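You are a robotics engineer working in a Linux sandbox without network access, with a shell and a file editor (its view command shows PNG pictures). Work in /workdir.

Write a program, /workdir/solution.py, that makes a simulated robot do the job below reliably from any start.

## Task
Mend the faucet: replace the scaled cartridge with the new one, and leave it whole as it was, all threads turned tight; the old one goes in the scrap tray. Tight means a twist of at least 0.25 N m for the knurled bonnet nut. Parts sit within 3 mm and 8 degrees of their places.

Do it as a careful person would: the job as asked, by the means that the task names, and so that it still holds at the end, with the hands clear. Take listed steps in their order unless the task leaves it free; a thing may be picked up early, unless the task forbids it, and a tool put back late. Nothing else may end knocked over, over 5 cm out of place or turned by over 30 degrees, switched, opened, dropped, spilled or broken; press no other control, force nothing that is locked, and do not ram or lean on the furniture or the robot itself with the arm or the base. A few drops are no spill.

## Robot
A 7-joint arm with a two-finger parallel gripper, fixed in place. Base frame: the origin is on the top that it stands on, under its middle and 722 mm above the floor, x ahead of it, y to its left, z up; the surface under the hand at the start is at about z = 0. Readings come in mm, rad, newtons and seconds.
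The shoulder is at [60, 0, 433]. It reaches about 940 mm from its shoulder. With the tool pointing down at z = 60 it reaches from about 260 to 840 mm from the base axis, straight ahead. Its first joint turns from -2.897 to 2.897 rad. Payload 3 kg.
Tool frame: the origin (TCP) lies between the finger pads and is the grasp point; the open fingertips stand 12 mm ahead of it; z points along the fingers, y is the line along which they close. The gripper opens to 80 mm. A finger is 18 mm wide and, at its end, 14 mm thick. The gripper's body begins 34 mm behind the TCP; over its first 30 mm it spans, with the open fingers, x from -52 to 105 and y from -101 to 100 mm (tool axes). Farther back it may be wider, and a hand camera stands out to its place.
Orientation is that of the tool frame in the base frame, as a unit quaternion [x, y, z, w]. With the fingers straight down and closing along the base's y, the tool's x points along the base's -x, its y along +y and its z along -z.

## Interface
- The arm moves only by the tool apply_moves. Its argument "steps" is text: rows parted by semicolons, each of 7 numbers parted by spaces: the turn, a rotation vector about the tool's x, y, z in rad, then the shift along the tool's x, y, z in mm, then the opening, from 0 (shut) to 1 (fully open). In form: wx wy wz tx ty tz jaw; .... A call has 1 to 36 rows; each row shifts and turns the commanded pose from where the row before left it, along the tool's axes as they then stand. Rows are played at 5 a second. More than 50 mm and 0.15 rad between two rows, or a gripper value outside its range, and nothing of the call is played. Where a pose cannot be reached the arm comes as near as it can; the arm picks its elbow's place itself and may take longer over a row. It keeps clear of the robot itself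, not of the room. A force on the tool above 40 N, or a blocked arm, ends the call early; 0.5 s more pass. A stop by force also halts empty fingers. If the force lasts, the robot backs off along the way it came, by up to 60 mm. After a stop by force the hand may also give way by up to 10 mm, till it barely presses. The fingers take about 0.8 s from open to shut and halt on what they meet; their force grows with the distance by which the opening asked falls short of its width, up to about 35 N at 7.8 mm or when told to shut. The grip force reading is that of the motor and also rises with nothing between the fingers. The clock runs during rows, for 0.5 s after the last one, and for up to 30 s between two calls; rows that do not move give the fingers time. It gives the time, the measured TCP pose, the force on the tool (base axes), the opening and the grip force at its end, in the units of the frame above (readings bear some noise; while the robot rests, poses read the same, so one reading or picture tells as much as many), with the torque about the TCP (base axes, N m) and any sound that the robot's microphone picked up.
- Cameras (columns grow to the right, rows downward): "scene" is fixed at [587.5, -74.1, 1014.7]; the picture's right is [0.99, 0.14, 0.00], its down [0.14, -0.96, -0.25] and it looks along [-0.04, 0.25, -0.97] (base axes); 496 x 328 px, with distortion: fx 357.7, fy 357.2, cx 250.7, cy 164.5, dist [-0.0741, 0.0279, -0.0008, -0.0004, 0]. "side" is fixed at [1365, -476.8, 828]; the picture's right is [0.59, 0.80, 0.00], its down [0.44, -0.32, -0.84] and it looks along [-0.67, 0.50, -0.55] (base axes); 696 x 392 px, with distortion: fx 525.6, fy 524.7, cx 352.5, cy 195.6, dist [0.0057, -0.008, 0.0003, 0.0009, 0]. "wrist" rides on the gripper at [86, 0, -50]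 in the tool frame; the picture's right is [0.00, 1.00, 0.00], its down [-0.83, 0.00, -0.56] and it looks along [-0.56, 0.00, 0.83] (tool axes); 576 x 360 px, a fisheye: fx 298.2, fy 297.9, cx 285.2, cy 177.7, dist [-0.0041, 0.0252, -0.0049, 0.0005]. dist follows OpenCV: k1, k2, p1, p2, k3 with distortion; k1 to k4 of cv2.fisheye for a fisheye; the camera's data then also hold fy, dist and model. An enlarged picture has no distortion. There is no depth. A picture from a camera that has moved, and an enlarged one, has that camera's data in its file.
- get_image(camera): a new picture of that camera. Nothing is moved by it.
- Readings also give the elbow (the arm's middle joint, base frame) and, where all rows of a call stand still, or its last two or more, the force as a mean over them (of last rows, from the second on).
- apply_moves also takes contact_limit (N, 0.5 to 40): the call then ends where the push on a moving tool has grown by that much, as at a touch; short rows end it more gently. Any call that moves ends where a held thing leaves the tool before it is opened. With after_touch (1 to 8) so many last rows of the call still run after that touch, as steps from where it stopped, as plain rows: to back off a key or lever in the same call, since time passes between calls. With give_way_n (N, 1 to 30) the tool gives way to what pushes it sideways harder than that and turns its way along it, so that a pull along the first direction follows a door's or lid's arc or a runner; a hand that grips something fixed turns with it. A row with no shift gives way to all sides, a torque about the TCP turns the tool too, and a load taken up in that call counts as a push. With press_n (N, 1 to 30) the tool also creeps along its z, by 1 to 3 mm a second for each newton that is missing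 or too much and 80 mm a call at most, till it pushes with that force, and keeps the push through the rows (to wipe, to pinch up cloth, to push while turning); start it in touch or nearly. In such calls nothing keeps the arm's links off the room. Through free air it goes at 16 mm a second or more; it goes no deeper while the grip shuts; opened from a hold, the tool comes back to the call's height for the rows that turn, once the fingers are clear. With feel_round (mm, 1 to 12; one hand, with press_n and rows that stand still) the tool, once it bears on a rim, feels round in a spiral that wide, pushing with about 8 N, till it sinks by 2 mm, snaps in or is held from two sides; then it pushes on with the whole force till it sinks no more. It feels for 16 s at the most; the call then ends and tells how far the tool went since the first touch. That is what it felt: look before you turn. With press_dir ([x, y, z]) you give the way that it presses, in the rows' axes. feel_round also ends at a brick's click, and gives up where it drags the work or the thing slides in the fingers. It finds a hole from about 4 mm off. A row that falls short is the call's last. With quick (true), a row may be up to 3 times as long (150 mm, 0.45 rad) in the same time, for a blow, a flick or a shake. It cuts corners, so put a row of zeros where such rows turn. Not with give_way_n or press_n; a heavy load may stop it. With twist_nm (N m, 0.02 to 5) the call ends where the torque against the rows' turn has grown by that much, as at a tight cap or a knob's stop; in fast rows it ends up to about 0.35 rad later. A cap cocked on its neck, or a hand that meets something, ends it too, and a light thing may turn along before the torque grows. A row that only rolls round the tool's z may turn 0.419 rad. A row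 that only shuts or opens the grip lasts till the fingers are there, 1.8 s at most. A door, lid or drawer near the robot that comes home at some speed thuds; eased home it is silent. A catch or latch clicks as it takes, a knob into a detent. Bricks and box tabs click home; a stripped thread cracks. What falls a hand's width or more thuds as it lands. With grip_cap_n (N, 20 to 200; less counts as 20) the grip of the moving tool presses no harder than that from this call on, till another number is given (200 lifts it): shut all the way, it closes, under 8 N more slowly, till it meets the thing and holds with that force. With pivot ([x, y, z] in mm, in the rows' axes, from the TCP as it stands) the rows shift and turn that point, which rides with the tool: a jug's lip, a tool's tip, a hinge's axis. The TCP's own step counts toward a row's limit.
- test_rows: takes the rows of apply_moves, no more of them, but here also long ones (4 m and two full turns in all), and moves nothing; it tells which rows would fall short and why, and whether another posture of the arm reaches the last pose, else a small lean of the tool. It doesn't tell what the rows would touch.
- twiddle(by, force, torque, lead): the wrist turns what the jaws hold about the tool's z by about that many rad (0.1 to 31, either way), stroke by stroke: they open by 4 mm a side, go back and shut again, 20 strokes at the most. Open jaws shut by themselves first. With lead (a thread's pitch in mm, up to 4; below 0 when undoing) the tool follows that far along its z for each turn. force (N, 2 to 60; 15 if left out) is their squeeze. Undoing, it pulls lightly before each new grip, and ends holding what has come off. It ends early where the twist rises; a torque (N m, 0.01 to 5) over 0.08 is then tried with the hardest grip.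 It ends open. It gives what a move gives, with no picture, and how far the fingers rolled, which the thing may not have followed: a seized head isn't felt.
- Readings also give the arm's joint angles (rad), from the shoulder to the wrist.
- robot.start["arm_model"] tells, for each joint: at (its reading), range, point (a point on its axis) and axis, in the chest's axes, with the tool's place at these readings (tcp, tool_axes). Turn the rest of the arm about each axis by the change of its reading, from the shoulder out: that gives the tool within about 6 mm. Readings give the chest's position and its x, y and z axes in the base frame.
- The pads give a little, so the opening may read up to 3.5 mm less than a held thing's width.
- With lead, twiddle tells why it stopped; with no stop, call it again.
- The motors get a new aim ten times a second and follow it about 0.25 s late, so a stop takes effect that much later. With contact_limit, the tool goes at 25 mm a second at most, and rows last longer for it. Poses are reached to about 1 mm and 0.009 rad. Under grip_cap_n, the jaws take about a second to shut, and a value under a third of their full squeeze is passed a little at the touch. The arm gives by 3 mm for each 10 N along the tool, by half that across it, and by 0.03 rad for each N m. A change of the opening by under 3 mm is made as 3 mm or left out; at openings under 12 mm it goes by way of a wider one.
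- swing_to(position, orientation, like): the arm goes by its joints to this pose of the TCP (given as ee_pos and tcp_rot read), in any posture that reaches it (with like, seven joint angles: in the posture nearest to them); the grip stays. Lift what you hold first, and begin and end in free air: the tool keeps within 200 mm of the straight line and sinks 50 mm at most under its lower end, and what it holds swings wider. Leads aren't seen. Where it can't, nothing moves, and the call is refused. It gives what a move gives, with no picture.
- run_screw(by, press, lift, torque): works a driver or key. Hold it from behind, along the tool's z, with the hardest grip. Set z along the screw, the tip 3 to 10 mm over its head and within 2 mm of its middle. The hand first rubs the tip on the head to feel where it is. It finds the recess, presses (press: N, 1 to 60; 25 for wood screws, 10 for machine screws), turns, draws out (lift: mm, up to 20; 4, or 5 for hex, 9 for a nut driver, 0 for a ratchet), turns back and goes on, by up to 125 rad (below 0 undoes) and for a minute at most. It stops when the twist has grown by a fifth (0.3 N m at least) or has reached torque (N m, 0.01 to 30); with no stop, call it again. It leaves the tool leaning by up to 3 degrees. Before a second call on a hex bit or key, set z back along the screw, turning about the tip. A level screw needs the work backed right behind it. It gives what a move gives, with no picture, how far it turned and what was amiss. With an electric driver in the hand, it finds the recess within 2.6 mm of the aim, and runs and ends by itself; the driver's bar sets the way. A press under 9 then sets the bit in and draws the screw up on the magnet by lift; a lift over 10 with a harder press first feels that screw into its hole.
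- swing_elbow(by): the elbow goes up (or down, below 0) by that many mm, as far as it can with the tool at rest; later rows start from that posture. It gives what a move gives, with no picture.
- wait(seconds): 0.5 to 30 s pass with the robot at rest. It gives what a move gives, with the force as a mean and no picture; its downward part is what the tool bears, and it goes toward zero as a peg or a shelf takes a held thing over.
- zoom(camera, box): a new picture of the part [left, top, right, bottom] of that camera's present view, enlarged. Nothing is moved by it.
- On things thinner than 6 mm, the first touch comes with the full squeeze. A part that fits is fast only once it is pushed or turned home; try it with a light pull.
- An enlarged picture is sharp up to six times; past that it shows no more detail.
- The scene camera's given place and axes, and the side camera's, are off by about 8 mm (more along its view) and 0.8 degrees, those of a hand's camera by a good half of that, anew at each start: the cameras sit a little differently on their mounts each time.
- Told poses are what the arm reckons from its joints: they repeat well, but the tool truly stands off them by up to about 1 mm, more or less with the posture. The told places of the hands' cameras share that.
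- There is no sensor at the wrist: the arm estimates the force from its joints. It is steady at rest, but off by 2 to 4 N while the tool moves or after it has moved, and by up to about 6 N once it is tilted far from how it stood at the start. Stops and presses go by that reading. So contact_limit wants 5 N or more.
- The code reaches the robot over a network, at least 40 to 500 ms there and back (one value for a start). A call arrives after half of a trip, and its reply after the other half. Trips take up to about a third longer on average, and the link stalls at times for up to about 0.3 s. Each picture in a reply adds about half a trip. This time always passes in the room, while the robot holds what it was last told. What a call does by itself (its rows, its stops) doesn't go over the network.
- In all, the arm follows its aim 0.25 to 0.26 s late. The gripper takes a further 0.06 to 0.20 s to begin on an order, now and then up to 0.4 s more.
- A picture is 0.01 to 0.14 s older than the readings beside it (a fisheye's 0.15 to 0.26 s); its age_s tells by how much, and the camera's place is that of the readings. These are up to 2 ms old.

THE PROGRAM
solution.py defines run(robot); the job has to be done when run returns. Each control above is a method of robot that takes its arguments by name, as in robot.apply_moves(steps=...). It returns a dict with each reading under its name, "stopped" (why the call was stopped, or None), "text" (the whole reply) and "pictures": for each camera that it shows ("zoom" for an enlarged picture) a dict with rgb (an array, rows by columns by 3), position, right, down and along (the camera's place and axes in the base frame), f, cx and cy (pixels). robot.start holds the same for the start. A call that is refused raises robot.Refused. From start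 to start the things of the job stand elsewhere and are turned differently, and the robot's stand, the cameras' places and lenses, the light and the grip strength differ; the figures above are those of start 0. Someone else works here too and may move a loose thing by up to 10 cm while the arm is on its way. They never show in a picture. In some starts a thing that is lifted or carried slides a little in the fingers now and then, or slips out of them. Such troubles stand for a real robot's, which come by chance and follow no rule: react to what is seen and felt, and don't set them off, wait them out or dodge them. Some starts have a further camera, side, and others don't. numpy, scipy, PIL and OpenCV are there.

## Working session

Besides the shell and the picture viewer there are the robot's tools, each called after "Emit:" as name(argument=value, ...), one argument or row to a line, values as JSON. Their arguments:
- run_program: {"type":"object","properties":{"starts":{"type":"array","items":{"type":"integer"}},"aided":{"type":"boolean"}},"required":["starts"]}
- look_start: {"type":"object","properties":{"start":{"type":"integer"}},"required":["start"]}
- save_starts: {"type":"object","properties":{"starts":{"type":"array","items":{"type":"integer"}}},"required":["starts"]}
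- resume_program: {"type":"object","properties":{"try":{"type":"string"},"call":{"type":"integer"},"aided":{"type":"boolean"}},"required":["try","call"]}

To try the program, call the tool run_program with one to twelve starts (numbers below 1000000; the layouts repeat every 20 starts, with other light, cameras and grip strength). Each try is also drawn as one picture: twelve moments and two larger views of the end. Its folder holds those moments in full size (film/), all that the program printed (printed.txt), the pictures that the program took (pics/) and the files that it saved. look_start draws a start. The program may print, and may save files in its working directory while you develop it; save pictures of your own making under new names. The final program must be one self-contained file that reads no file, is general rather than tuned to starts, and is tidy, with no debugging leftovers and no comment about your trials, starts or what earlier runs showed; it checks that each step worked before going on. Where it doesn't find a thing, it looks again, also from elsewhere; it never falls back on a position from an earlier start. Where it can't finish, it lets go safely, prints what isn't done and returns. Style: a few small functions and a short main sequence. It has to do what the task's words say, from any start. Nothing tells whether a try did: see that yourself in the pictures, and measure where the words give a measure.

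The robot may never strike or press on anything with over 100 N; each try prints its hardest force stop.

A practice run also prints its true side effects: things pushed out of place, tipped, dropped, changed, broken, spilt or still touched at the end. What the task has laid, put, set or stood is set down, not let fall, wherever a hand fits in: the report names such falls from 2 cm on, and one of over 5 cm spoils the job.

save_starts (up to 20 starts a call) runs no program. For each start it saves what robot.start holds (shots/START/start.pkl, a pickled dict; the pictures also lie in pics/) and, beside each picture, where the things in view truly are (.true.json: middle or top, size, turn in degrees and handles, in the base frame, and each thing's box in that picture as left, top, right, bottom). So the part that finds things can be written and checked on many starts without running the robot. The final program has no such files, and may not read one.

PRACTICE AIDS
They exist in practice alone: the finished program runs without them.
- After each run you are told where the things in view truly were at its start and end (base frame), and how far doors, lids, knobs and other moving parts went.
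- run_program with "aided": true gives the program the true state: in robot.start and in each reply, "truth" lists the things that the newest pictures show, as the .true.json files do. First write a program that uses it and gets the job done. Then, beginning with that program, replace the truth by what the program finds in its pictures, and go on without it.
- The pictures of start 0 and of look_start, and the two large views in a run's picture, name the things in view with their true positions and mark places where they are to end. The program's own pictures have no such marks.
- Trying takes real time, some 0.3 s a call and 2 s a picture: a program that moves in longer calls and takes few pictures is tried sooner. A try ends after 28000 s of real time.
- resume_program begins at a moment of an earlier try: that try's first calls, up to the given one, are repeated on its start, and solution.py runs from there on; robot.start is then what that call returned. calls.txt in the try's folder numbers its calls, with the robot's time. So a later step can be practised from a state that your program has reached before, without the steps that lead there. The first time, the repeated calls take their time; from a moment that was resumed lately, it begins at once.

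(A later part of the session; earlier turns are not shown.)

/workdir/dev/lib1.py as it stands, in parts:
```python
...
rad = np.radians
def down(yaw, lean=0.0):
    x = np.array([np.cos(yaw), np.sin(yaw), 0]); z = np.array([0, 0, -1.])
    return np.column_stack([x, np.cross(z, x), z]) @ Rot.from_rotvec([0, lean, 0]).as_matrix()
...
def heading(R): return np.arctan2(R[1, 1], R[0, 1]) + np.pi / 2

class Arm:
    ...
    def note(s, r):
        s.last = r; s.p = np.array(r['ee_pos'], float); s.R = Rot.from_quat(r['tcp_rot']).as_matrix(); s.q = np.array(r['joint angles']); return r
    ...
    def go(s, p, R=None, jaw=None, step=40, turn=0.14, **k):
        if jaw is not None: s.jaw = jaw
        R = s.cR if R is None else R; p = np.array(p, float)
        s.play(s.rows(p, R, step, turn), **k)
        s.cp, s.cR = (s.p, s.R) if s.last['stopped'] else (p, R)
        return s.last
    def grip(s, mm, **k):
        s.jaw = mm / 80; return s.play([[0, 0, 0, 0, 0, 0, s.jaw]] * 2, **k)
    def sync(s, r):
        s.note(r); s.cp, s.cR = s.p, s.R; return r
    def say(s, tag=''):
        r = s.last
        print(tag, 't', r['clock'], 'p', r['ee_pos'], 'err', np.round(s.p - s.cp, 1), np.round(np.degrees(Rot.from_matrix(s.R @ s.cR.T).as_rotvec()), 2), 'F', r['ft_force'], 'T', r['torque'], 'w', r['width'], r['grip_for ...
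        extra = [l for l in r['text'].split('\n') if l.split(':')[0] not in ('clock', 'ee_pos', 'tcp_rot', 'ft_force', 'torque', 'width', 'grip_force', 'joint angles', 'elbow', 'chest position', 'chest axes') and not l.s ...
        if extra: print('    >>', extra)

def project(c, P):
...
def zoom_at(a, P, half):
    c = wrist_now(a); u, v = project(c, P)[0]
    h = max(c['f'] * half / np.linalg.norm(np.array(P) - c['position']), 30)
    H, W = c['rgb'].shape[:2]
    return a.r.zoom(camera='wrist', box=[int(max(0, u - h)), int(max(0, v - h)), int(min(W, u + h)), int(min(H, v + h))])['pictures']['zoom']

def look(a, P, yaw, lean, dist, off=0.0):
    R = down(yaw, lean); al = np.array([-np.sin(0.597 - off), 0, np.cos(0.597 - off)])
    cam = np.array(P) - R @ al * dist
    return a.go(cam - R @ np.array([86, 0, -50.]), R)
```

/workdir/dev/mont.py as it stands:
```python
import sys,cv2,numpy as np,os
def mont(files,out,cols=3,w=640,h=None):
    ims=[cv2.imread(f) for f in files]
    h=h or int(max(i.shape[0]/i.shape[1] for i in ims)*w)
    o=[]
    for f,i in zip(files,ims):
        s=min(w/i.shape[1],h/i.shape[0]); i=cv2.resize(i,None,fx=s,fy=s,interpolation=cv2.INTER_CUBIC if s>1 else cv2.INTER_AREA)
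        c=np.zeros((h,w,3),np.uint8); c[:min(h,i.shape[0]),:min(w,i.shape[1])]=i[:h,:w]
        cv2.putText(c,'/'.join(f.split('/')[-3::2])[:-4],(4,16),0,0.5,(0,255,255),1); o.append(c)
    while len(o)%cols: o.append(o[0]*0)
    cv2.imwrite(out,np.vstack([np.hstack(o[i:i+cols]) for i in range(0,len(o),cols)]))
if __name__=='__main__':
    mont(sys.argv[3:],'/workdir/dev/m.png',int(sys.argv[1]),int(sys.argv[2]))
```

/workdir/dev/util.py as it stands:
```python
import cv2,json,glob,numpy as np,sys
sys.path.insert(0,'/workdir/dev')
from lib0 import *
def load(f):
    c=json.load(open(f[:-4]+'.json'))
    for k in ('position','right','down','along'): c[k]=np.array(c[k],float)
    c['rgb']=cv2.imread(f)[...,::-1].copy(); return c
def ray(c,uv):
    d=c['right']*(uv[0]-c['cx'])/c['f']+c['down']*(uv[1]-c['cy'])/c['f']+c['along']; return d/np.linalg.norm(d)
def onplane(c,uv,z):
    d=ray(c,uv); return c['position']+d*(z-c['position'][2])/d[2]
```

Emit:
run_program(
  starts=[0],
)

```text
start 0: the program ran to its end; ended at 45 s after 40 calls; force stops 0; side effects: none; picture: runs/004_start0/film.png
truly, at the start (base frame, mm): new cartridge middle [348.0, 300.0, 32.0], turned -127.0 degrees; knurled bonnet nut middle [530.0, 165.0, 93.0], turned 0.0 degrees; faucet lever middle [530.0, 132.0, 129.0], turned 0.0 degrees; scrap tray top [800.0, 145.0, 4.0], turned 0.0 degrees; faucet leaflet middle [533.0, 495.0, 133.0], turned -9.0 degrees
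truly, at the end (base frame, mm): new cartridge middle [348.0, 300.0, 32.0], turned -127.0 degrees; knurled bonnet nut middle [530.0, 165.0, 93.0], turned 0.0 degrees; faucet lever middle [530.0, 132.0, 129.0], turned 0.0 degrees; scrap tray top [800.0, 145.0, 4.0], turned 0.0 degrees; faucet leaflet middle [533.0, 495.0, 133.0], turned -9.0 degrees
6  0.16] F [0.2, -1.7, 1.6] T [0.18, -0.13, 0.0] w 80.0 0.1 q [ 0.42  0.09 -0.38  2.5   0.06  0.56 -1.58]
[0, 1, 0] t 21.8 p [530.1, 19.4, 252.6] err [-0.4 -0.8 -0.4] [-0.   -0.16  0.16] F [0.8, -2.3, 1.3] T [0.28, -0.18, 0.04] w 80.0 0.1 q [ 0.42  0.09 -0.38  2.5   0.06  0.56 -1.57]
[0, -0.3, 0] t 22.6 p [530.1, 19.4, 252.6] err [-0.4 -0.5 -0.4] [-0.   -0.16  0.16] F [0.8, -2.4, 1.3] T [0.27, -0.18, 0.02] w 80.0 0.1 q [ 0.42  0.09 -0.38  2.5   0.06  0.56 -1.57]
[0, 0, 1] t 23.3 p [530.0, 19.3, 254.0] err [-0.5 -0.6 -0. ] [-0.   -0.16  0.16] F [0.3, -2.1, -0.7] T [0.1, -0.25, 0.14] w 80.0 0.1 q [ 0.42  0.09 -0.38  2.5   0.06  0.56 -1.57]
[0, 0, -1] t 24.1 p [529.8, 19.2, 252.8] err [-0.7 -0.7 -0.2] [-0.   -0.16  0.16] F [-0.9, -0.9, -1.3] T [0.01, -0.39, 0.15] w 80.0 0.1 q [ 0.42  0.09 -0.38  2.5   0.06  0.56 -1.57]
[0, 0, 0] t 24.8 p [529.9, 19.3, 253.0] err [-0.6 -0.6 -0. ] [-0.   -0.16  0.16] F [-0.9, -0.9, -1.3] T [0.02, -0.41, 0.13] w 80.0 0.1 q [ 0.42  0.09 -0.38  2.5   0.06  0.56 -1.57]
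    >> ['mean force: [-0.83, -0.89, -1.26]']
[0, 0, 0] t 25.6 p [529.9, 19.3, 252.9] err [-0.6 -0.6 -0.1] [-0.   -0.16  0.16] F [-0.8, -0.9, -1.3] T [0.01, -0.39, 0.15] w 80.0 0.1 q [ 0.42  0.09 -0.38  2.5   0.06  0.56 -1.57]
    >> ['mean force: [-0.84, -0.89, -1.26]']
330 t 29.5 p [369.9, 286.4, 144.9] err [-1.  -0.4 -0.5] [-0.08  0.14 -0.16] F [1.3, -3.8, 0.5] T [0.52, 0.04, 0.17] w 80.0 0.1 q [ 0.75  0.3  -0.    2.63  0.01  0.22 -1.88]
270 t 31.7 p [346.5, 272.7, 145.5] err [-1.5 -0.9  0.1] [ 0.08  0.08 -0.32] F [1.3, -0.5, 0.5] T [0.14, 0.04, 0.06] w 80.0 0.1 q [ 1.02  0.27 -0.19  2.7   0.3   0.18 -1.02]
210 t 34.0 p [324.0, 285.7, 145.3] err [-1.1 -1.1 -0.1] [-0.14  0.08 -0.2 ] F [-0.7, -1.6, 0.6] T [0.12, -0.1, 0.12] w 80.0 0.1 q [ 1.34  0.29 -0.39  2.7   0.55  0.21 -0.09]
150 t 36.2 p [323.5, 312.7, 144.9] err [-1.6 -0.5 -0.5] [-0.22  0.06 -0.27] F [-0.8, -3.5, 0.1] T [0.46, -0.2, 0.02] w 80.0 0.0 q [ 1.6   0.37 -0.58  2.62  0.75  0.29  0.85]
115 t 37.8 p [335.4, 323.8, 145.2] err [-1.4 -0.2 -0.2] [-0.19  0.12  0.  ] F [-0.6, -1.3, 0.9] T [0.21, -0.2, 0.07] w 80.0 0.0 q [ 1.69  0.43 -0.67  2.56  0.84  0.36  1.4 ]
150 t 40.5 p [278.8, 338.7, 118.3] err [-1.2 -0.6 -0.3] [-0.13 -0.22 -0.17] F [-0.1, -1.4, -1.6] T [0.14, -0.26, 0.15] w 80.0 0.0 q [ 2.24  0.74 -0.87  2.61  0.35  0.24  1.64]
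270 t 44.7 p [346.8, 239.3, 132.3] err [-1.2 -1.3 -0.1] [ 0.06 -0.    0.  ] F [-1.0, -1.3, -0.6] T [0.39, -0.15, 0.01] w 80.0 0.1 q [ 0.46  0.46 -0.14  2.6  -1.52 -0.35  0.29]
```

```bash
cd /workdir; rm -f dev/m.png; python3 dev/mont.py 4 400 $(ls runs/004_start0/pics/*zoom.png | tail -7)
```

```text
(no output)
```

View /workdir/dev/m.png

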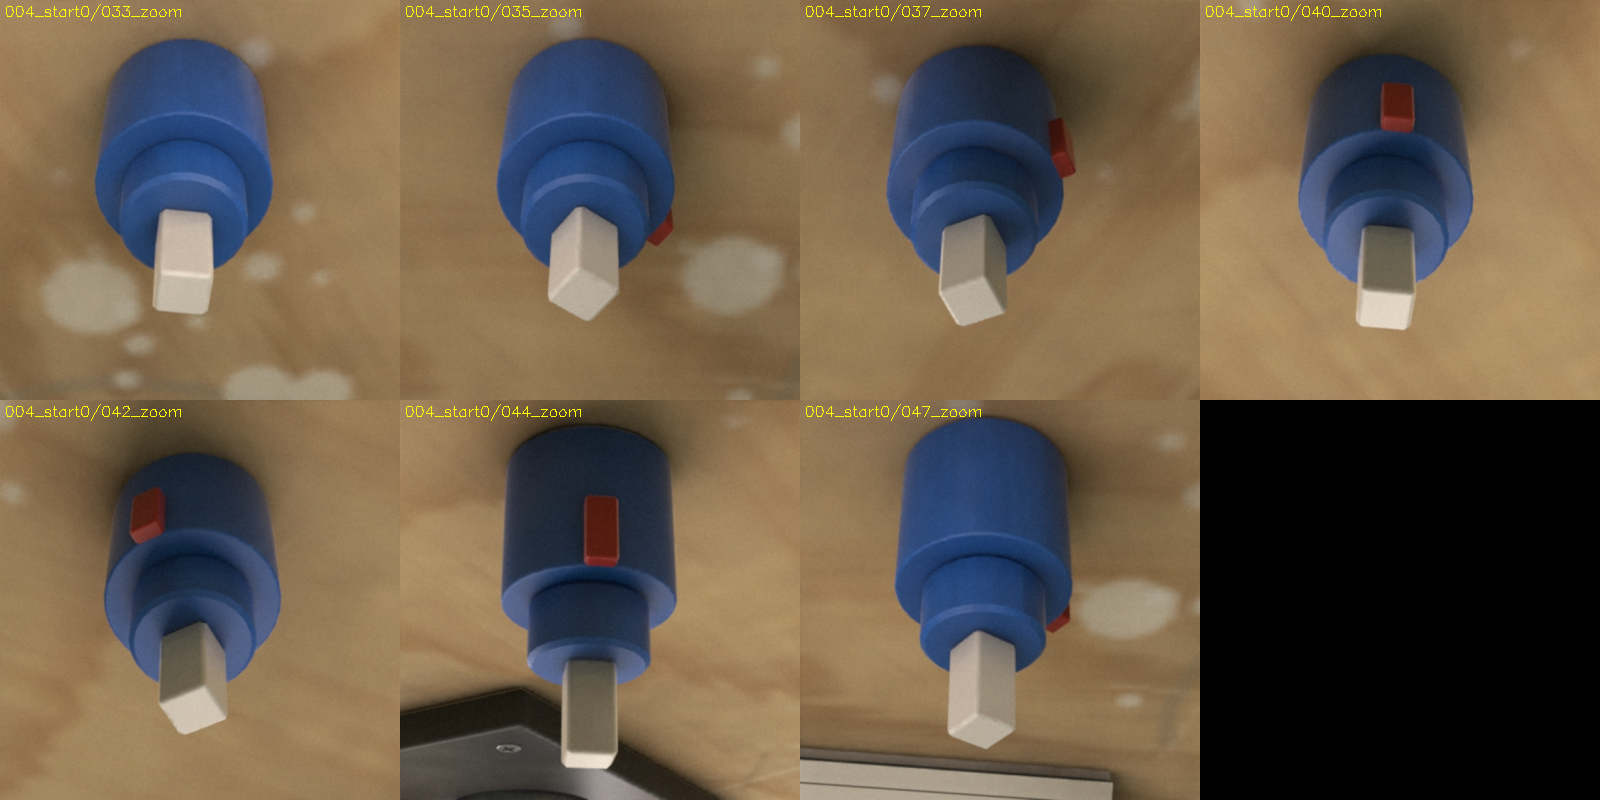

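```bash
cd /workdir; head -12 runs/004_start0/printed.txt | cut -c1-200; cat > dev/ba0.py <<'E'
from util import *
from scipy.optimize import least_squares
fs=sorted(glob.glob('runs/004_start0/pics/*zoom.png'))[:8]
cams=[load(f) for f in fs]
S=[np.array([530+x,165+y,10.]) for x,y in [(-68,-101),(-68,38),(68,-101),(68,38)]]+[np.array([525,158,147.]),np.array([535,158,147.])]
def fix(c,x):
    A=np.column_stack([c['right'],c['down'],c['along']]); d=dict(c); d['position']=c['position']+A@x[:3]
    d['right'],d['down'],d['along']=(A@Rot.from_rotvec(x[3:6]).as_matrix()).T; return d
x=np.r_[np.zeros(6),np.ravel(S)]
for it in range(2):
  obs=[]
  for i,c in enumerate(cams):
    g=c['rgb'].astype(np.float32)
    for j in range(6):
        u,v=project(fix(c,x),x[6+3*j:9+3*j])[0]; R=30 if it==0 else 18
        if j>=4 and it==0: R=45
        if not(R<u<576-R and R<v<576-R): continue
        x0,y0=int(u)-R,int(v)-R; w=g[y0:y0+2*R,x0:x0+2*R]
        if j<4:
            m=w.mean(2); med=np.median(m); mask=(m>med+0.35*(np.percentile(m,98)-med)).astype(np.uint8); mask=cv2.morphologyEx(mask,cv2.MORPH_CLOSE,np.ones((5,5)))
        else:
            m=(w[...,0]-2*w[...,1]+w[...,2]) if j==4 else (w[...,2]-w[...,0]); mask=(m>0.5*m.max()).astype(np.uint8)
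        cs,_=cv2.findContours(mask,cv2.RETR_EXTERNAL,cv2.CHAIN_APPROX_NONE)
        for ct in cs:
            M=cv2.moments(ct)
            if M['m00']>40 and M['m00']/max(1,cv2.arcLength(ct,True))**2*4*np.pi>0.75 and ct.min()>0 and ct.max()<2*R-1: obs.append((i,j,x0+M['m10']/M['m00'],y0+M['m01']/M['m00'],M['m00']))
  def res(x): return np.concatenate([project(fix(cams[i],x),x[6+3*j:9+3*j])[0]-(u,v) for i,j,u,v,_ in obs])
  r=least_squares(res,x,loss='soft_l1'); x=r.x
print(len(obs),r.x[:3],np.degrees(r.x[3:6])); print(np.round(r.x[6:].reshape(-1,3)-[530,165,0],2))
e=res(r.x).reshape(-1,2)
for i in range(len(cams)): print(i,[ (o[1],*np.round(ee,1).tolist()) for o,ee in zip(obs,e) if o[0]==i])
np.save('dev/he0.npy',r.x[:6])
E
python3 dev/ba0.py
```

```text
180 t 2.1 p [429.6, 144.4, 273.2] err [-0.9 -0.6  0.3] [0.   0.11 0.  ] F [-1.8, -0.3, -0.1] T [0.0, -0.4, 0.05] w 80.0 0.1 q [ 0.62 -0.16 -0.26  2.73 -0.08  0.58  0.43]
180 t 3.3 p [526.9, 144.6, 212.4] err [-0.2 -0.4  0.3] [0.   0.34 0.  ] F [-1.9, -1.0, 1.6] T [-0.04, -0.3, 0.12] w 80.0 0.0 q [ 0.58  0.24 -0.26  2.44  0.13  0.49  0.21]
120 t 5.6 p [531.5, 140.9, 268.3] err [-0.5 -0.6  0.6] [-0.21 -0.14 -0.26] F [0.1, -2.3, -1.1] T [0.25, -0.15, 0.14] w 80.0 0.1 q [ 0.7   0.11 -0.4   2.42  0.07  0.62  1.3 ]
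180 t 8.4 p [513.4, 144.6, 219.8] err [-0.3 -0.4  0.7] [0.14 0.04 0.09] F [-0.1, -2.6, 1.6] T [0.33, -0.21, 0.07] w 80.0 0.1 q [ 0.58  0.34 -0.31  2.18  0.24  1.04  0.1 ]
240 t 11.2 p [535.7, 156.1, 239.4] err [-0.7 -0.   0.3] [-0.1  -0.06  0.26] F [-0.7, -1.1, -1.2] T [0.06, -0.2, 0.09] w 80.0 0.0 q [ 0.52  0.19 -0.19  2.4   0.06  0.56 -0.78]
300 t 13.5 p [541.9, 123.2, 363.7] err [-0.7  0.   0.3] [-0.21 -0.14 -0.  ] F [-1.5, -0.8, -1.0] T [0.05, -0.34, -0.04] w 80.0 0.0 q [ 0.43 -0.07 -0.18  2.33 -0.02  0.87 -1.83]
360 t 15.7 p [576.7, 144.2, 245.2] err [-0.8 -0.8 -0.9] [ 0.11 -0.11 -0.11] F [-1.9, -1.2, 0.8] T [0.17, -0.3, 0.16] w 80.0 0.2 q [ 0.43  0.26 -0.15  2.27  0.07  0.62 -2.92]
270 t 18.7 p [529.0, 18.9, 252.7] err [-1.  -0.3 -0.3] [-0.   -0.16 -0.16] F [0.0, 0.2, 0.6] T [0.06, -0.2, 0.12] w 80.0 0.1 q [ 0.42  0.09 -0.38  2.5   0.06  0.56 -1.57]
[0.5, 0, 0] t 19.5 p [530.3, 18.2, 252.7] err [-0.2 -1.  -0.3] [-0.   -0.16  0.16] F [0.2, -1.7, 1.6] T [0.19, -0.13, -0.01] w 80.0 0.0 q [ 0.42  0.09 -0.38  2.5   0.06  0.56 -1.58]
[0.5, 0, 0] t 20.3 p [530.2, 18.3, 252.8] err [-0.8 -0.9 -0.2] [-0.   -0.16  0.16] F [0.2, -1.7, 1.7] T [0.19, -0.13, 0.01] w 80.0 0.1 q [ 0.42  0.09 -0.38  2.5   0.06  0.56 -1.58]
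[-0.5, 0, 0] t 21.0 p [530.2, 18.3, 252.8] err [-0.3 -0.9 -0.2] [-0.   -0.16  0.16] F [0.2, -1.7, 1.6] T [0.18, -0.13, 0.0] w 80.0 0.1 q [ 0.42  0.09 -0.38  2.5   0.06  0.56 -1.58]
[0, 1, 0] t 21.8 p [530.1, 19.4, 252.6] err [-0.4 -0.8 -0.4] [-0.   -0.16  0.16] F [0.8, -2.3, 1.3] T [0.28, -0.18, 0.04] w 80.0 0.1 q [ 0.42  0.09 -0.38  2.5   0.06  0.56 -1.57]
40 [ 1.39869982 -1.23979839  0.51074753] [-0.70815881  0.2167918   0.18061942]
[[ -69.28 -100.76   14.49]
 [ -68.95   38.44   14.86]
 [  69.87 -101.29   14.82]
 [  70.18   38.01   14.15]
 [  -4.38   -7.17  138.78]
 [   5.49   -7.2   138.88]]
0 [(0, 0.0, -0.0), (1, -0.3, 0.2), (2, 0.1, -0.3), (4, -0.3, 0.1), (5, -0.4, 0.1)]
1 [(0, -2.2, -3.3), (1, -0.4, -3.8), (4, -0.8, -2.3), (5, -0.6, -2.2)]
2 [(0, 1.5, 0.2), (1, 1.9, 0.1), (2, 1.1, 1.1), (3, 1.7, 0.9), (4, 2.0, 1.0), (5, 2.0, 0.9)]
3 [(0, -0.1, 0.3), (1, -0.4, 0.0), (4, -0.4, 0.1), (5, -0.6, -0.3)]
4 [(1, 0.4, 1.0), (2, 0.1, -1.2), (3, 0.1, -0.5), (4, 1.0, 0.3), (5, 1.0, 0.2)]
5 [(0, -1.5, -0.3), (1, -0.6, -0.3), (2, -1.6, -0.2), (3, -0.5, 0.2), (4, -1.0, 0.1), (5, -1.0, 0.1)]
6 [(0, -0.2, -0.6), (2, -0.1, 0.2), (3, -0.2, 0.4), (4, -0.6, -0.1), (5, -0.7, 0.3)]
7 [(0, 1.0, 0.7), (1, 1.0, 0.2), (2, 1.2, 0.3), (3, 1.4, -0.7), (4, 1.1, 0.0)]
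```

```bash
cd /workdir; cat dev/lib1.py > solution.py; cat >> solution.py <<'E'

def run(robot):
    a = Arm(robot); F = np.array([530, 165, 0.])
    a.go(F + [0, 0, 220], down(rad(270))); a.go(F + [0, 0, 126], step=20); a.say('at')
    a.grip(0); a.say('grip'); robot.get_image(camera='wrist')
    for i in range(10):
        a.go(a.cp + [0, 0, 2.5]); a.say('pull')
    a.go(F + [0, 0, 175], step=10); a.say('up'); robot.get_image(camera='wrist')
    zoom_at(a, a.p, 45)
    robot.zoom(camera='side', box=[310, 150, 410, 250])
    L = np.array([400, 20, 0.])
    a.go(L + [0, 0, 175]); a.go(L + [0, 0, 30]); a.go(L + [0, 0, 10], step=2, contact_limit=6); a.say('down')
    robot.get_image(camera='wrist')
    a.grip(80); a.go(L + [0, 0, 120]); a.grip(80); a.say('off')
    zoom_at(a, L + [0, -20, 20], 70)
    robot.zoom(camera='side', box=[230, 170, 330, 270])
    a.go(L + [0, 0, 220])
    for yaw, lean, dist in ((180, 0, 200), (270, -0.3, 200)):
        look(a, F + [0, 0, 110], rad(yaw), lean, dist); a.grip(80)
        zoom_at(a, F + [0, 0, 105], 40)
E
```

```text
(no output)
```

Emit:
run_program(
  starts=[0],
  aided=true,
)

```text
start 0: the program ran to its end; ended at 34 s after 34 calls; force stops 0; side effects: none; picture: runs/005_start0/film.png
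truly, at the start (base frame, mm): new cartridge middle [348.0, 300.0, 32.0], turned -127.0 degrees; knurled bonnet nut middle [530.0, 165.0, 93.0], turned 0.0 degrees; faucet lever middle [530.0, 132.0, 129.0], turned 0.0 degrees; scrap tray top [800.0, 145.0, 4.0], turned 0.0 degrees; faucet leaflet middle [533.0, 495.0, 133.0], turned -9.0 degrees
truly, at the end (base frame, mm): new cartridge middle [348.0, 300.0, 32.0], turned -127.0 degrees; knurled bonnet nut middle [530.0, 165.0, 93.0], turned 0.0 degrees; faucet lever middle [400.0, -13.0, 18.0], turned 0.0 degrees; scaled cartridge middle [530.0, 163.0, 98.0], turned 0.0 degrees; scrap tray top [800.0, 145.0, 4.0], turned 0.0 degrees; scrap tray middle [800.0, 145.0, 14.0], turned 0.0 degrees; faucet leaflet middle [533.0, 495.0, 133.0], turned -9.0 degrees
 -1.4 ]
pull t 7.9 p [529.5, 164.1, 125.4] err [-0.5 -0.9 -5.6] [ 0.    0.   -0.08] F [3.5, 0.3, -13.1] T [0.1, -0.32, 0.24] w 44.2 34.8 q [ 0.52  0.48 -0.15  2.36  0.23  0.31 -1.4 ]
pull t 8.7 p [529.5, 164.1, 125.4] err [-0.5 -0.9 -8.1] [ 0.    0.   -0.08] F [6.3, 1.3, -20.6] T [0.11, -0.37, 0.23] w 44.2 34.8 q [ 0.52  0.48 -0.15  2.36  0.23  0.31 -1.4 ]
pull t 9.5 p [529.5, 164.1, 125.4] err [ -0.5  -0.9 -10.6] [ 0.    0.   -0.08] F [8.2, 1.9, -25.3] T [0.17, -0.35, 0.22] w 44.2 35.1 q [ 0.52  0.48 -0.15  2.36  0.23  0.3  -1.4 ]
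pull t 10.2 p [529.9, 164.9, 138.4] err [-0.1 -0.1 -0.1] [ 0.    0.16 -0.16] F [-0.1, -2.5, -0.8] T [0.16, -0.14, -0.04] w 44.2 34.8 q [ 0.53  0.45 -0.16  2.37  0.22  0.33 -1.39]
    >> ['heard: pop']
pull t 11.0 p [529.8, 164.8, 141.0] err [-0.2 -0.2  0. ] [ 0.16 -0.   -0.16] F [-0.1, -2.2, -3.0] T [0.16, -0.14, -0.06] w 44.2 34.9 q [ 0.53  0.44 -0.16  2.37  0.22  0.34 -1.39]
pull t 11.7 p [529.7, 164.8, 143.7] err [-0.3 -0.2  0.2] [ 0.16 -0.   -0.16] F [-0.2, -1.8, -3.5] T [0.16, -0.14, 0.04] w 44.2 35.3 q [ 0.54  0.44 -0.17  2.38  0.21  0.34 -1.39]
pull t 12.5 p [529.5, 164.7, 146.7] err [-0.5 -0.3  0.7] [ 0.16 -0.   -0.16] F [0.6, -1.3, -2.0] T [0.15, -0.13, 0.15] w 44.2 35.4 q [ 0.54  0.43 -0.17  2.38  0.21  0.35 -1.38]
pull t 13.2 p [529.8, 164.8, 148.1] err [-0.2 -0.2 -0.4] [ 0.16 -0.   -0.16] F [-1.3, -2.6, -2.4] T [0.3, -0.21, 0.09] w 44.2 35.2 q [ 0.54  0.42 -0.17  2.38  0.21  0.35 -1.38]
pull t 14.0 p [529.3, 164.7, 150.7] err [-0.7 -0.3 -0.3] [ 0.16 -0.   -0.16] F [-0.6, -2.7, -3.3] T [0.33, -0.15, 0.18] w 44.2 35.3 q [ 0.54  0.42 -0.18  2.38  0.2   0.36 -1.38]
up t 15.1 p [529.3, 164.5, 174.8] err [-0.7 -0.5 -0.2] [ 0.16 -0.   -0.16] F [-2.7, -2.8, -2.2] T [0.29, -0.42, 0.06] w 44.2 34.7 q [ 0.56  0.35 -0.2   2.4   0.17  0.41 -1.36]
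STOP stopped in row 10: the force on the tool changed by as much as was asked; the commanded pose now lies on the row's line, as far along as the tool got
down t 20.9 p [399.4, 19.9, 14.2] err [0. 0. 0.] [0. 0. 0.] F [-0.4, -1.7, 0.2] T [0.28, -0.07, 0.09] w 44.2 35.1 q [-0.    0.74  0.13  2.66  0.37 -0.27 -1.83]
    >> ["stopped in row 10: the force on the tool changed by as much as was asked; the commanded pose now lies on the row's line, as far along as the tool got"]
off t 24.5 p [400.7, 19.0, 120.5] err [ 0.7 -1.   0.5] [-0.16  0.    0.  ] F [-1.6, -1.9, -2.4] T [0.22, -0.2, -0.01] w 80.0 0.1 q [ 0.18  0.3  -0.03  2.83  0.38  0.01 -1.79]
    >> ['mean force: [-1.63, -1.97, -2.34]']
```

```bash
cd /workdir; rm -f dev/m.png; cut -c1-150 runs/005_start0/printed.txt | head -8;  python3 dev/mont.py 3 500 $(ls runs/005_start0/pics/*.png | tail -n +4)
```

```text
at t 4.5 p [530.2, 164.3, 125.8] err [ 0.2 -0.7 -0.2] [-0.   -0.16 -0.08] F [-1.9, -1.5, -0.4] T [0.08, -0.21, 0.27] w 80.0 0.0 q [ 0.52  0.48 -0.15  
grip t 6.3 p [529.5, 164.1, 125.4] err [-0.5 -0.9 -0.6] [ 0.    0.   -0.08] F [-1.7, -1.5, 0.4] T [0.09, -0.23, 0.23] w 44.2 34.9 q [ 0.52  0.48 -0.15
    >> ['mean force: [-1.95, -1.49, 0.41]']
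pull t 7.2 p [529.5, 164.1, 125.4] err [-0.5 -0.9 -3.1] [ 0.    0.   -0.08] F [1.4, -0.4, -7.8] T [0.12, -0.25, 0.23] w 44.2 34.7 q [ 0.52  0.48 -0.15
pull t 7.9 p [529.5, 164.1, 125.4] err [-0.5 -0.9 -5.6] [ 0.    0.   -0.08] F [3.5, 0.3, -13.1] T [0.1, -0.32, 0.24] w 44.2 34.8 q [ 0.52  0.48 -0.15 
pull t 8.7 p [529.5, 164.1, 125.4] err [-0.5 -0.9 -8.1] [ 0.    0.   -0.08] F [6.3, 1.3, -20.6] T [0.11, -0.37, 0.23] w 44.2 34.8 q [ 0.52  0.48 -0.15
pull t 9.5 p [529.5, 164.1, 125.4] err [ -0.5  -0.9 -10.6] [ 0.    0.   -0.08] F [8.2, 1.9, -25.3] T [0.17, -0.35, 0.22] w 44.2 35.1 q [ 0.52  0.48 -0
pull t 10.2 p [529.9, 164.9, 138.4] err [-0.1 -0.1 -0.1] [ 0.    0.16 -0.16] F [-0.1, -2.5, -0.8] T [0.16, -0.14, -0.04] w 44.2 34.8 q [ 0.53  0.45 -0
```

View /workdir/dev/m.png

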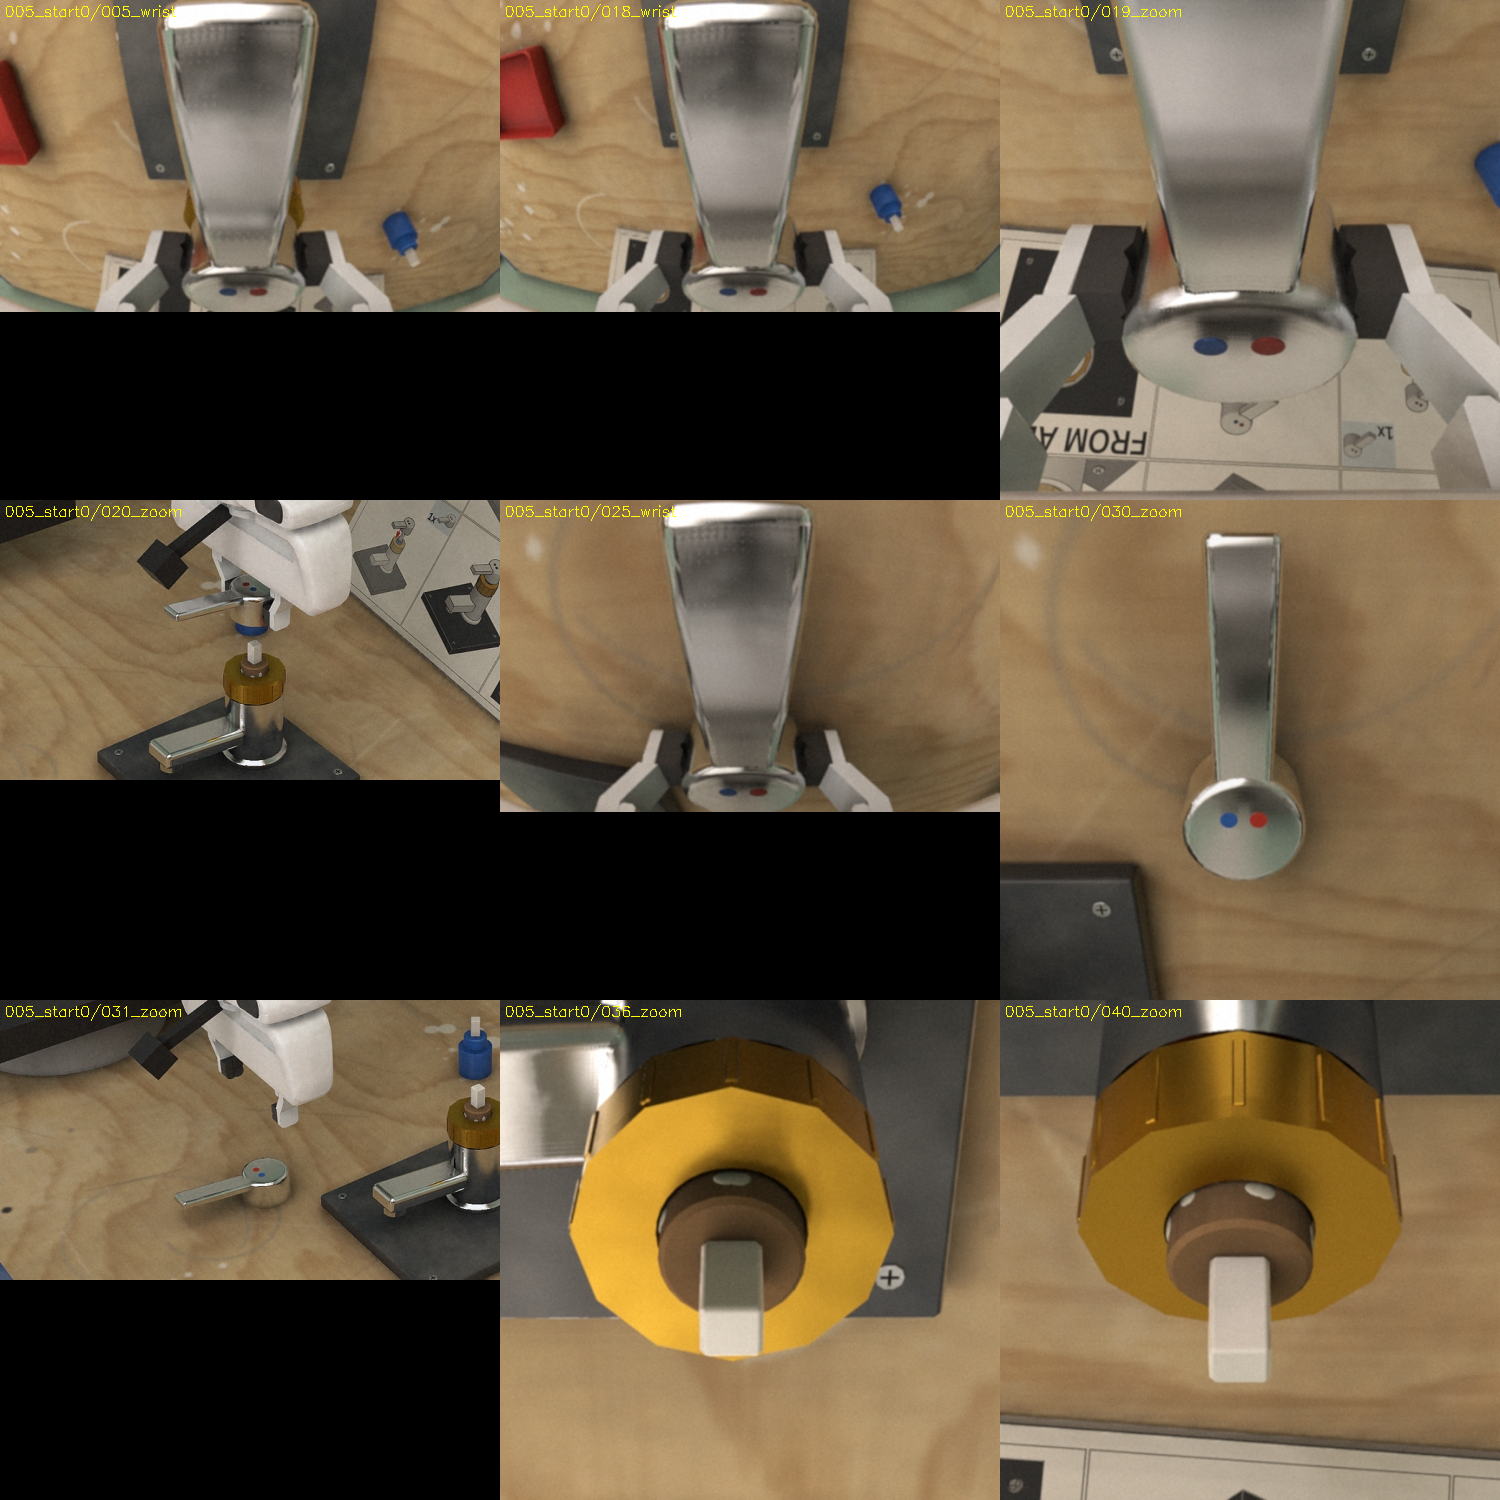

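```bash
cd /workdir; cat dev/lib1.py > solution.py; cat >> solution.py <<'E'

def run(robot):
    a = Arm(robot); F = np.array([530, 165, 0.])
    a.go(F + [0, 0, 220], down(rad(225))); a.go(F + [0, 0, 100], step=20); a.say('at')
    a.grip(0); a.say('grip'); robot.get_image(camera='wrist')
    for i in range(6):
        a.go(a.cp, down(heading(a.cR) + 0.03)); a.say('turn')
    for i in range(3):
        a.go(a.cp, down(heading(a.cR) + 0.5)); a.say('turn')
    a.grip(70); a.go(a.cp, down(rad(225)));a.grip(0)
    for i in range(4):
        a.sync(robot.twiddle(by=-6.28, lead=-1.5, force=20)); a.say('tw')
        robot.get_image(camera='wrist')
        if a.last['grip_force'] > 5: break
E
```

```text
(no output)
```

Emit:
resume_program(
  try="005_start0",
  call=34,
)

```text
start 0: the program ran to its end; ended at 164 s after 24 calls; force stops 0; side effects: wj bonnet is still touched; picture: runs/006_start0/film.png
truly, at the start (base frame, mm): new cartridge middle [348.0, 300.0, 32.0], turned -127.0 degrees; knurled bonnet nut middle [530.0, 165.0, 93.0], turned 0.0 degrees; faucet lever middle [530.0, 132.0, 129.0], turned 0.0 degrees; scrap tray top [800.0, 145.0, 4.0], turned 0.0 degrees; faucet leaflet middle [533.0, 495.0, 133.0], turned -9.0 degrees
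truly, at the end (base frame, mm): new cartridge middle [348.0, 300.0, 32.0], turned -127.0 degrees; knurled bonnet nut middle [531.0, 164.0, 102.0], turned -58.0 degrees; faucet lever middle [400.0, -13.0, 18.0], turned 0.0 degrees; scaled cartridge middle [530.0, 163.0, 98.0], turned 0.0 degrees; scrap tray top [800.0, 145.0, 4.0], turned 0.0 degrees; scrap tray middle [800.0, 145.0, 14.0], turned 0.0 degrees; faucet leaflet middle [533.0, 495.0, 133.0], turned -9.0 degrees
0.05] F [-3.2, -1.8, -1.9] T [-0.06, -0.83, 0.12] w 51.8 35.4 q [ 0.44  0.56 -0.07  2.34  0.16  0.25 -0.6 ]
turn t 41.3 p [530.1, 165.3, 99.6] err [ 0.1  0.3 -0.4] [ 0.2  -0.16  0.08] F [0.8, -2.2, 0.8] T [0.14, 0.08, 0.11] w 51.8 34.6 q [ 0.43  0.56 -0.07  2.34  0.15  0.25 -0.62]
turn t 42.0 p [530.1, 165.3, 99.6] err [ 0.1  0.3 -0.4] [ 0.2  -0.16  0.15] F [-1.9, -1.3, -1.5] T [-0.13, -0.6, 0.3] w 51.8 35.0 q [ 0.42  0.56 -0.06  2.34  0.14  0.25 -0.64]
turn t 42.8 p [530.1, 165.4, 99.6] err [ 0.1  0.4 -0.4] [ 0.15 -0.05  0.08] F [-2.1, -2.2, -0.2] T [-0.37, -1.03, 0.0] w 51.8 34.5 q [ 0.41  0.55 -0.06  2.34  0.13  0.25 -0.66]
turn t 43.5 p [530.0, 165.4, 99.5] err [ 0.   0.4 -0.5] [ 0.21 -0.15 -0.  ] F [0.1, -2.5, 0.2] T [0.8, 0.04, -0.03] w 51.8 34.2 q [ 0.41  0.55 -0.05  2.34  0.12  0.25 -0.69]
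turn t 44.3 p [530.0, 165.4, 99.5] err [ 0.   0.4 -0.5] [ 0.15 -0.05 -0.13] F [0.0, -2.8, -1.3] T [0.84, 0.27, 0.09] w 51.8 35.2 q [ 0.4   0.55 -0.04  2.34  0.11  0.24 -0.71]
turn t 45.8 p [529.7, 165.4, 99.6] err [-0.3  0.4 -0.4] [0.25 0.07 0.2 ] F [-5.6, -2.1, 1.4] T [0.34, -0.51, 0.12] w 51.8 34.9 q [ 0.28  0.55  0.04  2.34 -0.07  0.25 -1.08]
turn t 47.1 p [529.2, 165.4, 99.7] err [-0.8  0.4 -0.3] [ 0.13  0.19 -0.02] F [-2.6, -2.1, -0.2] T [0.05, 0.17, 0.0] w 51.8 35.1 q [ 0.17  0.56  0.13  2.34 -0.25  0.26 -1.45]
turn t 48.5 p [528.8, 165.2, 100.0] err [-1.2  0.2  0. ] [0.08 0.22 0.1 ] F [-8.6, -3.1, 2.7] T [0.6, -0.06, 0.03] w 51.8 35.3 q [ 0.08  0.56  0.19  2.33 -0.38  0.28 -1.85]
tw t 80.5 p [529.0, 164.2, 100.6] err [0. 0. 0.] [0. 0. 0.] F [-1.8, -1.5, -0.1] T [0.22, -0.21, 0.06] w 67.8 0.0 q [-0.3   0.66  0.52  2.28 -0.88  0.4  -2.97]
    >> ['mean force: [-1.76, -1.54, -0.08]', 'fingers rolled: -6.283', 'strokes: 3']
tw t 113.5 p [529.5, 164.6, 102.0] err [0. 0. 0.] [0. 0. 0.] F [0.5, -2.0, 1.1] T [0.22, -0.08, 0.24] w 67.5 0.1 q [-0.38  0.69  0.59  2.27 -0.95  0.46 -2.92]
    >> ['mean force: [0.6, -2.06, 1.1]', 'fingers rolled: -6.283', 'strokes: 3']
tw t 146.8 p [529.8, 164.9, 104.3] err [0. 0. 0.] [0. 0. 0.] F [-0.1, -2.2, 1.3] T [0.21, -0.18, 0.11] w 67.5 0.0 q [-0.42  0.7   0.63  2.27 -0.99  0.47 -2.9 ]
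    >> ['mean force: [-0.08, -2.25, 1.17]', 'fingers rolled: -6.283', 'strokes: 3']
tw t 164.3 p [529.6, 163.9, 108.9] err [0. 0. 0.] [0. 0. 0.] F [-0.8, -0.7, -1.3] T [0.04, -0.2, 0.05] w 52.5 21.0 q [-0.52  0.74  0.72  2.26 -1.06  0.53 -3.39]
    >> ['fingers rolled: -3.665', 'strokes: 2', 'stopped: it has come off its thread and is still held']
```

```bash
cd /workdir; cut -c1-400 runs/006*/printed.txt | sed 's/ q \[.*//' | head -12
```

```text
at t 38.4 p [530.3, 165.5, 99.6] err [ 0.3  0.5 -0.4] [ 0.26 -0.02  0.18] F [0.3, -3.1, -0.6] T [0.28, -0.05, 0.1] w 80.0 0.1
grip t 39.7 p [530.2, 165.3, 99.6] err [ 0.2  0.3 -0.4] [ 0.19 -0.17  0.18] F [0.3, -1.7, -0.1] T [0.92, 0.51, 0.03] w 51.8 35.0
    >> ['mean force: [0.15, -3.05, -0.64]']
turn t 40.5 p [530.1, 165.3, 99.6] err [ 0.1  0.3 -0.4] [ 0.2  -0.17 -0.05] F [-3.2, -1.8, -1.9] T [-0.06, -0.83, 0.12] w 51.8 35.4
turn t 41.3 p [530.1, 165.3, 99.6] err [ 0.1  0.3 -0.4] [ 0.2  -0.16  0.08] F [0.8, -2.2, 0.8] T [0.14, 0.08, 0.11] w 51.8 34.6
turn t 42.0 p [530.1, 165.3, 99.6] err [ 0.1  0.3 -0.4] [ 0.2  -0.16  0.15] F [-1.9, -1.3, -1.5] T [-0.13, -0.6, 0.3] w 51.8 35.0
turn t 42.8 p [530.1, 165.4, 99.6] err [ 0.1  0.4 -0.4] [ 0.15 -0.05  0.08] F [-2.1, -2.2, -0.2] T [-0.37, -1.03, 0.0] w 51.8 34.5
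turn t 43.5 p [530.0, 165.4, 99.5] err [ 0.   0.4 -0.5] [ 0.21 -0.15 -0.  ] F [0.1, -2.5, 0.2] T [0.8, 0.04, -0.03] w 51.8 34.2
turn t 44.3 p [530.0, 165.4, 99.5] err [ 0.   0.4 -0.5] [ 0.15 -0.05 -0.13] F [0.0, -2.8, -1.3] T [0.84, 0.27, 0.09] w 51.8 35.2
turn t 45.8 p [529.7, 165.4, 99.6] err [-0.3  0.4 -0.4] [0.25 0.07 0.2 ] F [-5.6, -2.1, 1.4] T [0.34, -0.51, 0.12] w 51.8 34.9
turn t 47.1 p [529.2, 165.4, 99.7] err [-0.8  0.4 -0.3] [ 0.13  0.19 -0.02] F [-2.6, -2.1, -0.2] T [0.05, 0.17, 0.0] w 51.8 35.1
turn t 48.5 p [528.8, 165.2, 100.0] err [-1.2  0.2  0. ] [0.08 0.22 0.1 ] F [-8.6, -3.1, 2.7] T [0.6, -0.06, 0.03] w 51.8 35.3
```

```bash
cd /workdir; cat dev/lib1.py > solution.py; cat >> solution.py <<'E'

def run(robot):
    a = Arm(robot); F = np.array([530, 165, 0.]); a.jaw = 0
    a.grip(0, grip_cap_n=200); a.say('hold')
    a.go([*a.p[:2], 165], step=5); a.say('up')
    a.note(robot.swing_elbow(by=100)); a.say('elbow')
    a.go(F + [0, 0, 165], down(rad(270))); a.grip(0); zoom_at(a, a.p, 45)
    N = np.array([560, -20, 0.])
    a.go(N + [0, 0, 165]); a.go(N + [0, 0, 30]); a.go(N + [0, 0, 10], step=2, contact_limit=6); a.say('down')
    a.grip(70); a.go(N + [0, 0, 100]); a.grip(70); zoom_at(a, N + [0, 0, 10], 40)
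    a.go(N + [0, 0, 200]); look(a, F + [0, 0, 100], rad(270), -0.3, 200); a.grip(70); zoom_at(a, F + [0, 0, 100], 40)
    a.go(F + [0, 0, 200], down(rad(270))); a.go(F + [0, 0, 113], jaw=0.5, step=20); a.grip(0); a.say('grip')
    for i in range(6):
        a.go(a.cp + [0, 0, 2.5]); a.say('pull')
    a.go(F + [0, 0, 165], step=5); a.say('up'); a.grip(0); zoom_at(a, a.p - [0, 0, 15], 45)
    T = np.array([800, 145, 0.])
    a.go(T + [0, 0, 165]); a.go(T + [0, 0, 70]); a.go(T + [0, 0, 40], step=2, contact_limit=6); a.say('down')
    a.grip(45); a.go(T + [0, 0, 200]); a.say()
    look(a, F + [0, 0, 90], rad(270), -0.1, 170); a.grip(80); zoom_at(a, F + [0, 0, 88], 32)
    look(a, F + [0, 0, 90], rad(200), 0.3, 170); a.grip(80); zoom_at(a, F + [0, 0, 88], 32)
E
```

```text
(no output)
```

Emit:
resume_program(
  try="006_start0",
  call=58,
)

```text
start 0: the program ran to its end; ended at 217 s after 40 calls; force stops 0; side effects: none; picture: runs/007_start0/film.png
truly, at the start (base frame, mm): new cartridge middle [348.0, 300.0, 32.0], turned -127.0 degrees; knurled bonnet nut middle [530.0, 165.0, 93.0], turned 0.0 degrees; faucet lever middle [530.0, 132.0, 129.0], turned 0.0 degrees; scrap tray top [800.0, 145.0, 4.0], turned 0.0 degrees; faucet leaflet middle [533.0, 495.0, 133.0], turned -9.0 degrees
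truly, at the end (base frame, mm): new cartridge middle [348.0, 300.0, 32.0], turned -127.0 degrees; knurled bonnet nut middle [561.0, -20.0, 10.0], turned 137.0 degrees; faucet lever middle [400.0, -13.0, 18.0], turned 0.0 degrees; scaled cartridge middle [800.0, 144.0, 36.0], turned 0.0 degrees; scrap tray top [800.0, 145.0, 4.0], turned 0.0 degrees; scrap tray middle [800.0, 145.0, 14.0], turned 0.0 degrees; faucet leaflet middle [533.0, 495.0, 133.0], turned -9.0 degrees
ed pose now lies on the row's line, as far along as the tool got
down t 181.3 p [560.7, -19.2, 16.0] err [0. 0. 0.] [0. 0. 0.] F [-0.1, 1.0, 0.9] T [-0.11, -0.26, 0.06] w 52.2 34.2 q [-0.16  0.8   0.06  2.21 -0.34  0.13 -1.35]
    >> ["stopped in row 9: the force on the tool changed by as much as was asked; the commanded pose now lies on the row's line, as far along as the tool got"]
grip t 193.1 p [528.8, 163.3, 112.5] err [-1.2 -1.7 -0.5] [-0.32  0.    0.08] F [-1.4, -1.9, -0.2] T [0.26, -0.21, 0.24] w 22.7 35.8 q [ 0.08  0.53  0.2   2.35 -0.37  0.3  -0.96]
    >> ['mean force: [-1.41, -1.54, -0.28]']
pull t 193.9 p [529.1, 163.5, 115.7] err [-0.9 -1.5  0.2] [-0.24 -0.08  0.08] F [-0.4, -1.6, -1.6] T [0.13, -0.23, 0.09] w 22.7 35.2 q [ 0.07  0.52  0.21  2.35 -0.37  0.3  -0.96]
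pull t 194.6 p [529.1, 163.2, 117.6] err [-0.9 -1.8 -0.4] [-0.24 -0.08  0.08] F [-1.7, 0.7, -2.8] T [-0.01, -0.31, 0.09] w 22.7 34.8 q [ 0.07  0.52  0.21  2.35 -0.37  0.3  -0.97]
pull t 195.3 p [529.1, 163.5, 120.5] err [-0.9 -1.5  0. ] [-0.24 -0.08  0.08] F [0.9, -1.8, -2.5] T [0.22, -0.11, 0.04] w 22.7 34.7 q [ 0.06  0.51  0.22  2.35 -0.36  0.31 -0.97]
pull t 196.1 p [529.1, 163.2, 122.4] err [-0.9 -1.8 -0.6] [-0.24 -0.08  0.08] F [0.1, -1.4, -1.6] T [0.23, -0.19, 0.0] w 22.7 34.7 q [ 0.06  0.5   0.22  2.36 -0.36  0.31 -0.97]
pull t 196.8 p [529.3, 163.0, 125.3] err [-0.7 -2.  -0.2] [-0.24 -0.08  0.08] F [-0.5, -1.9, -3.9] T [0.16, -0.35, -0.04] w 22.7 35.4 q [ 0.06  0.49  0.22  2.36 -0.36  0.32 -0.98]
pull t 197.6 p [529.0, 163.5, 128.0] err [-1.  -1.5  0. ] [-0.24 -0.08  0.08] F [-0.7, -0.7, -2.3] T [0.2, -0.29, 0.06] w 22.7 34.8 q [ 0.05  0.49  0.23  2.36 -0.35  0.32 -0.98]
up t 199.7 p [528.9, 163.6, 165.2] err [-1.1 -1.4  0.2] [-0.24 -0.08  0.08] F [-0.2, -1.5, -2.5] T [0.22, -0.1, -0.08] w 22.7 35.0 q [ 0.01  0.39  0.29  2.39 -0.3   0.4  -1.02]
STOP stopped in row 13: the force on the tool changed by as much as was asked; the commanded pose now lies on the row's line, as far along as the tool got
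down t 207.1 p [798.9, 143.8, 50.4] err [0. 0. 0.] [0. 0. 0.] F [-0.3, -1.2, 1.1] T [0.28, -0.07, 0.04] w 22.7 34.8 q [ 0.05  1.26  0.22  1.06 -0.28  0.85 -1.26]
    >> ["stopped in row 13: the force on the tool changed by as much as was asked; the commanded pose now lies on the row's line, as far along as the tool got"]
 t 209.9 p [800.5, 145.2, 199.8] err [ 0.5  0.2 -0.2] [0. 0. 0.] F [0.1, -1.5, 0.1] T [0.29, -0.09, 0.13] w 44.8 0.0 q [ 0.02  0.95  0.26  1.23 -0.26  0.99 -1.26]
```

```bash
cd /workdir; tail -3 runs/006*/calls.txt; rm -f dev/m.png; grep -v '>>' runs/007*/printed.txt | cut -c1-190 | head -5;  python3 dev/mont.py 3 500 $(ls runs/007_start0/pics/*zoom.png | tail -n 6)
```

```text
56 146.9 s get_image
57 164.3 s twiddle
58 164.3 s get_image
hold t 165.3 p [529.6, 164.0, 109.0] err [-0.1  0.1  0.1] [0. 0. 0.] F [-0.1, -1.1, -1.1] T [0.2, -0.37, 0.12] w 52.2 34.4 q [-0.52  0.74  0.72  2.26 -1.06  0.53 -3.39]
up t 168.3 p [529.3, 163.4, 165.1] err [-0.3 -0.6  0.1] [ 0.    0.   -0.09] F [-0.9, -1.8, -2.6] T [0.21, -0.18, -0.02] w 52.2 34.6 q [-0.64  0.61  0.88  2.33 -0.91  0.59 -3.49]
elbow t 169.3 p [529.3, 163.7, 165.4] err [-0.3 -0.3  0.4] [0. 0. 0.] F [-1.6, -2.7, -0.2] T [0.46, -0.31, 0.0] w 52.2 34.8 q [-0.47  0.51  0.72  2.35 -0.72  0.5  -3.61]
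STOP stopped in row 9: the force on the tool changed by as much as was asked; the commanded pose now lies on the row's line, as far along as the tool got
down t 181.3 p [560.7, -19.2, 16.0] err [0. 0. 0.] [0. 0. 0.] F [-0.1, 1.0, 0.9] T [-0.11, -0.26, 0.06] w 52.2 34.2 q [-0.16  0.8   0.06  2.21 -0.34  0.13 -1.35]
```

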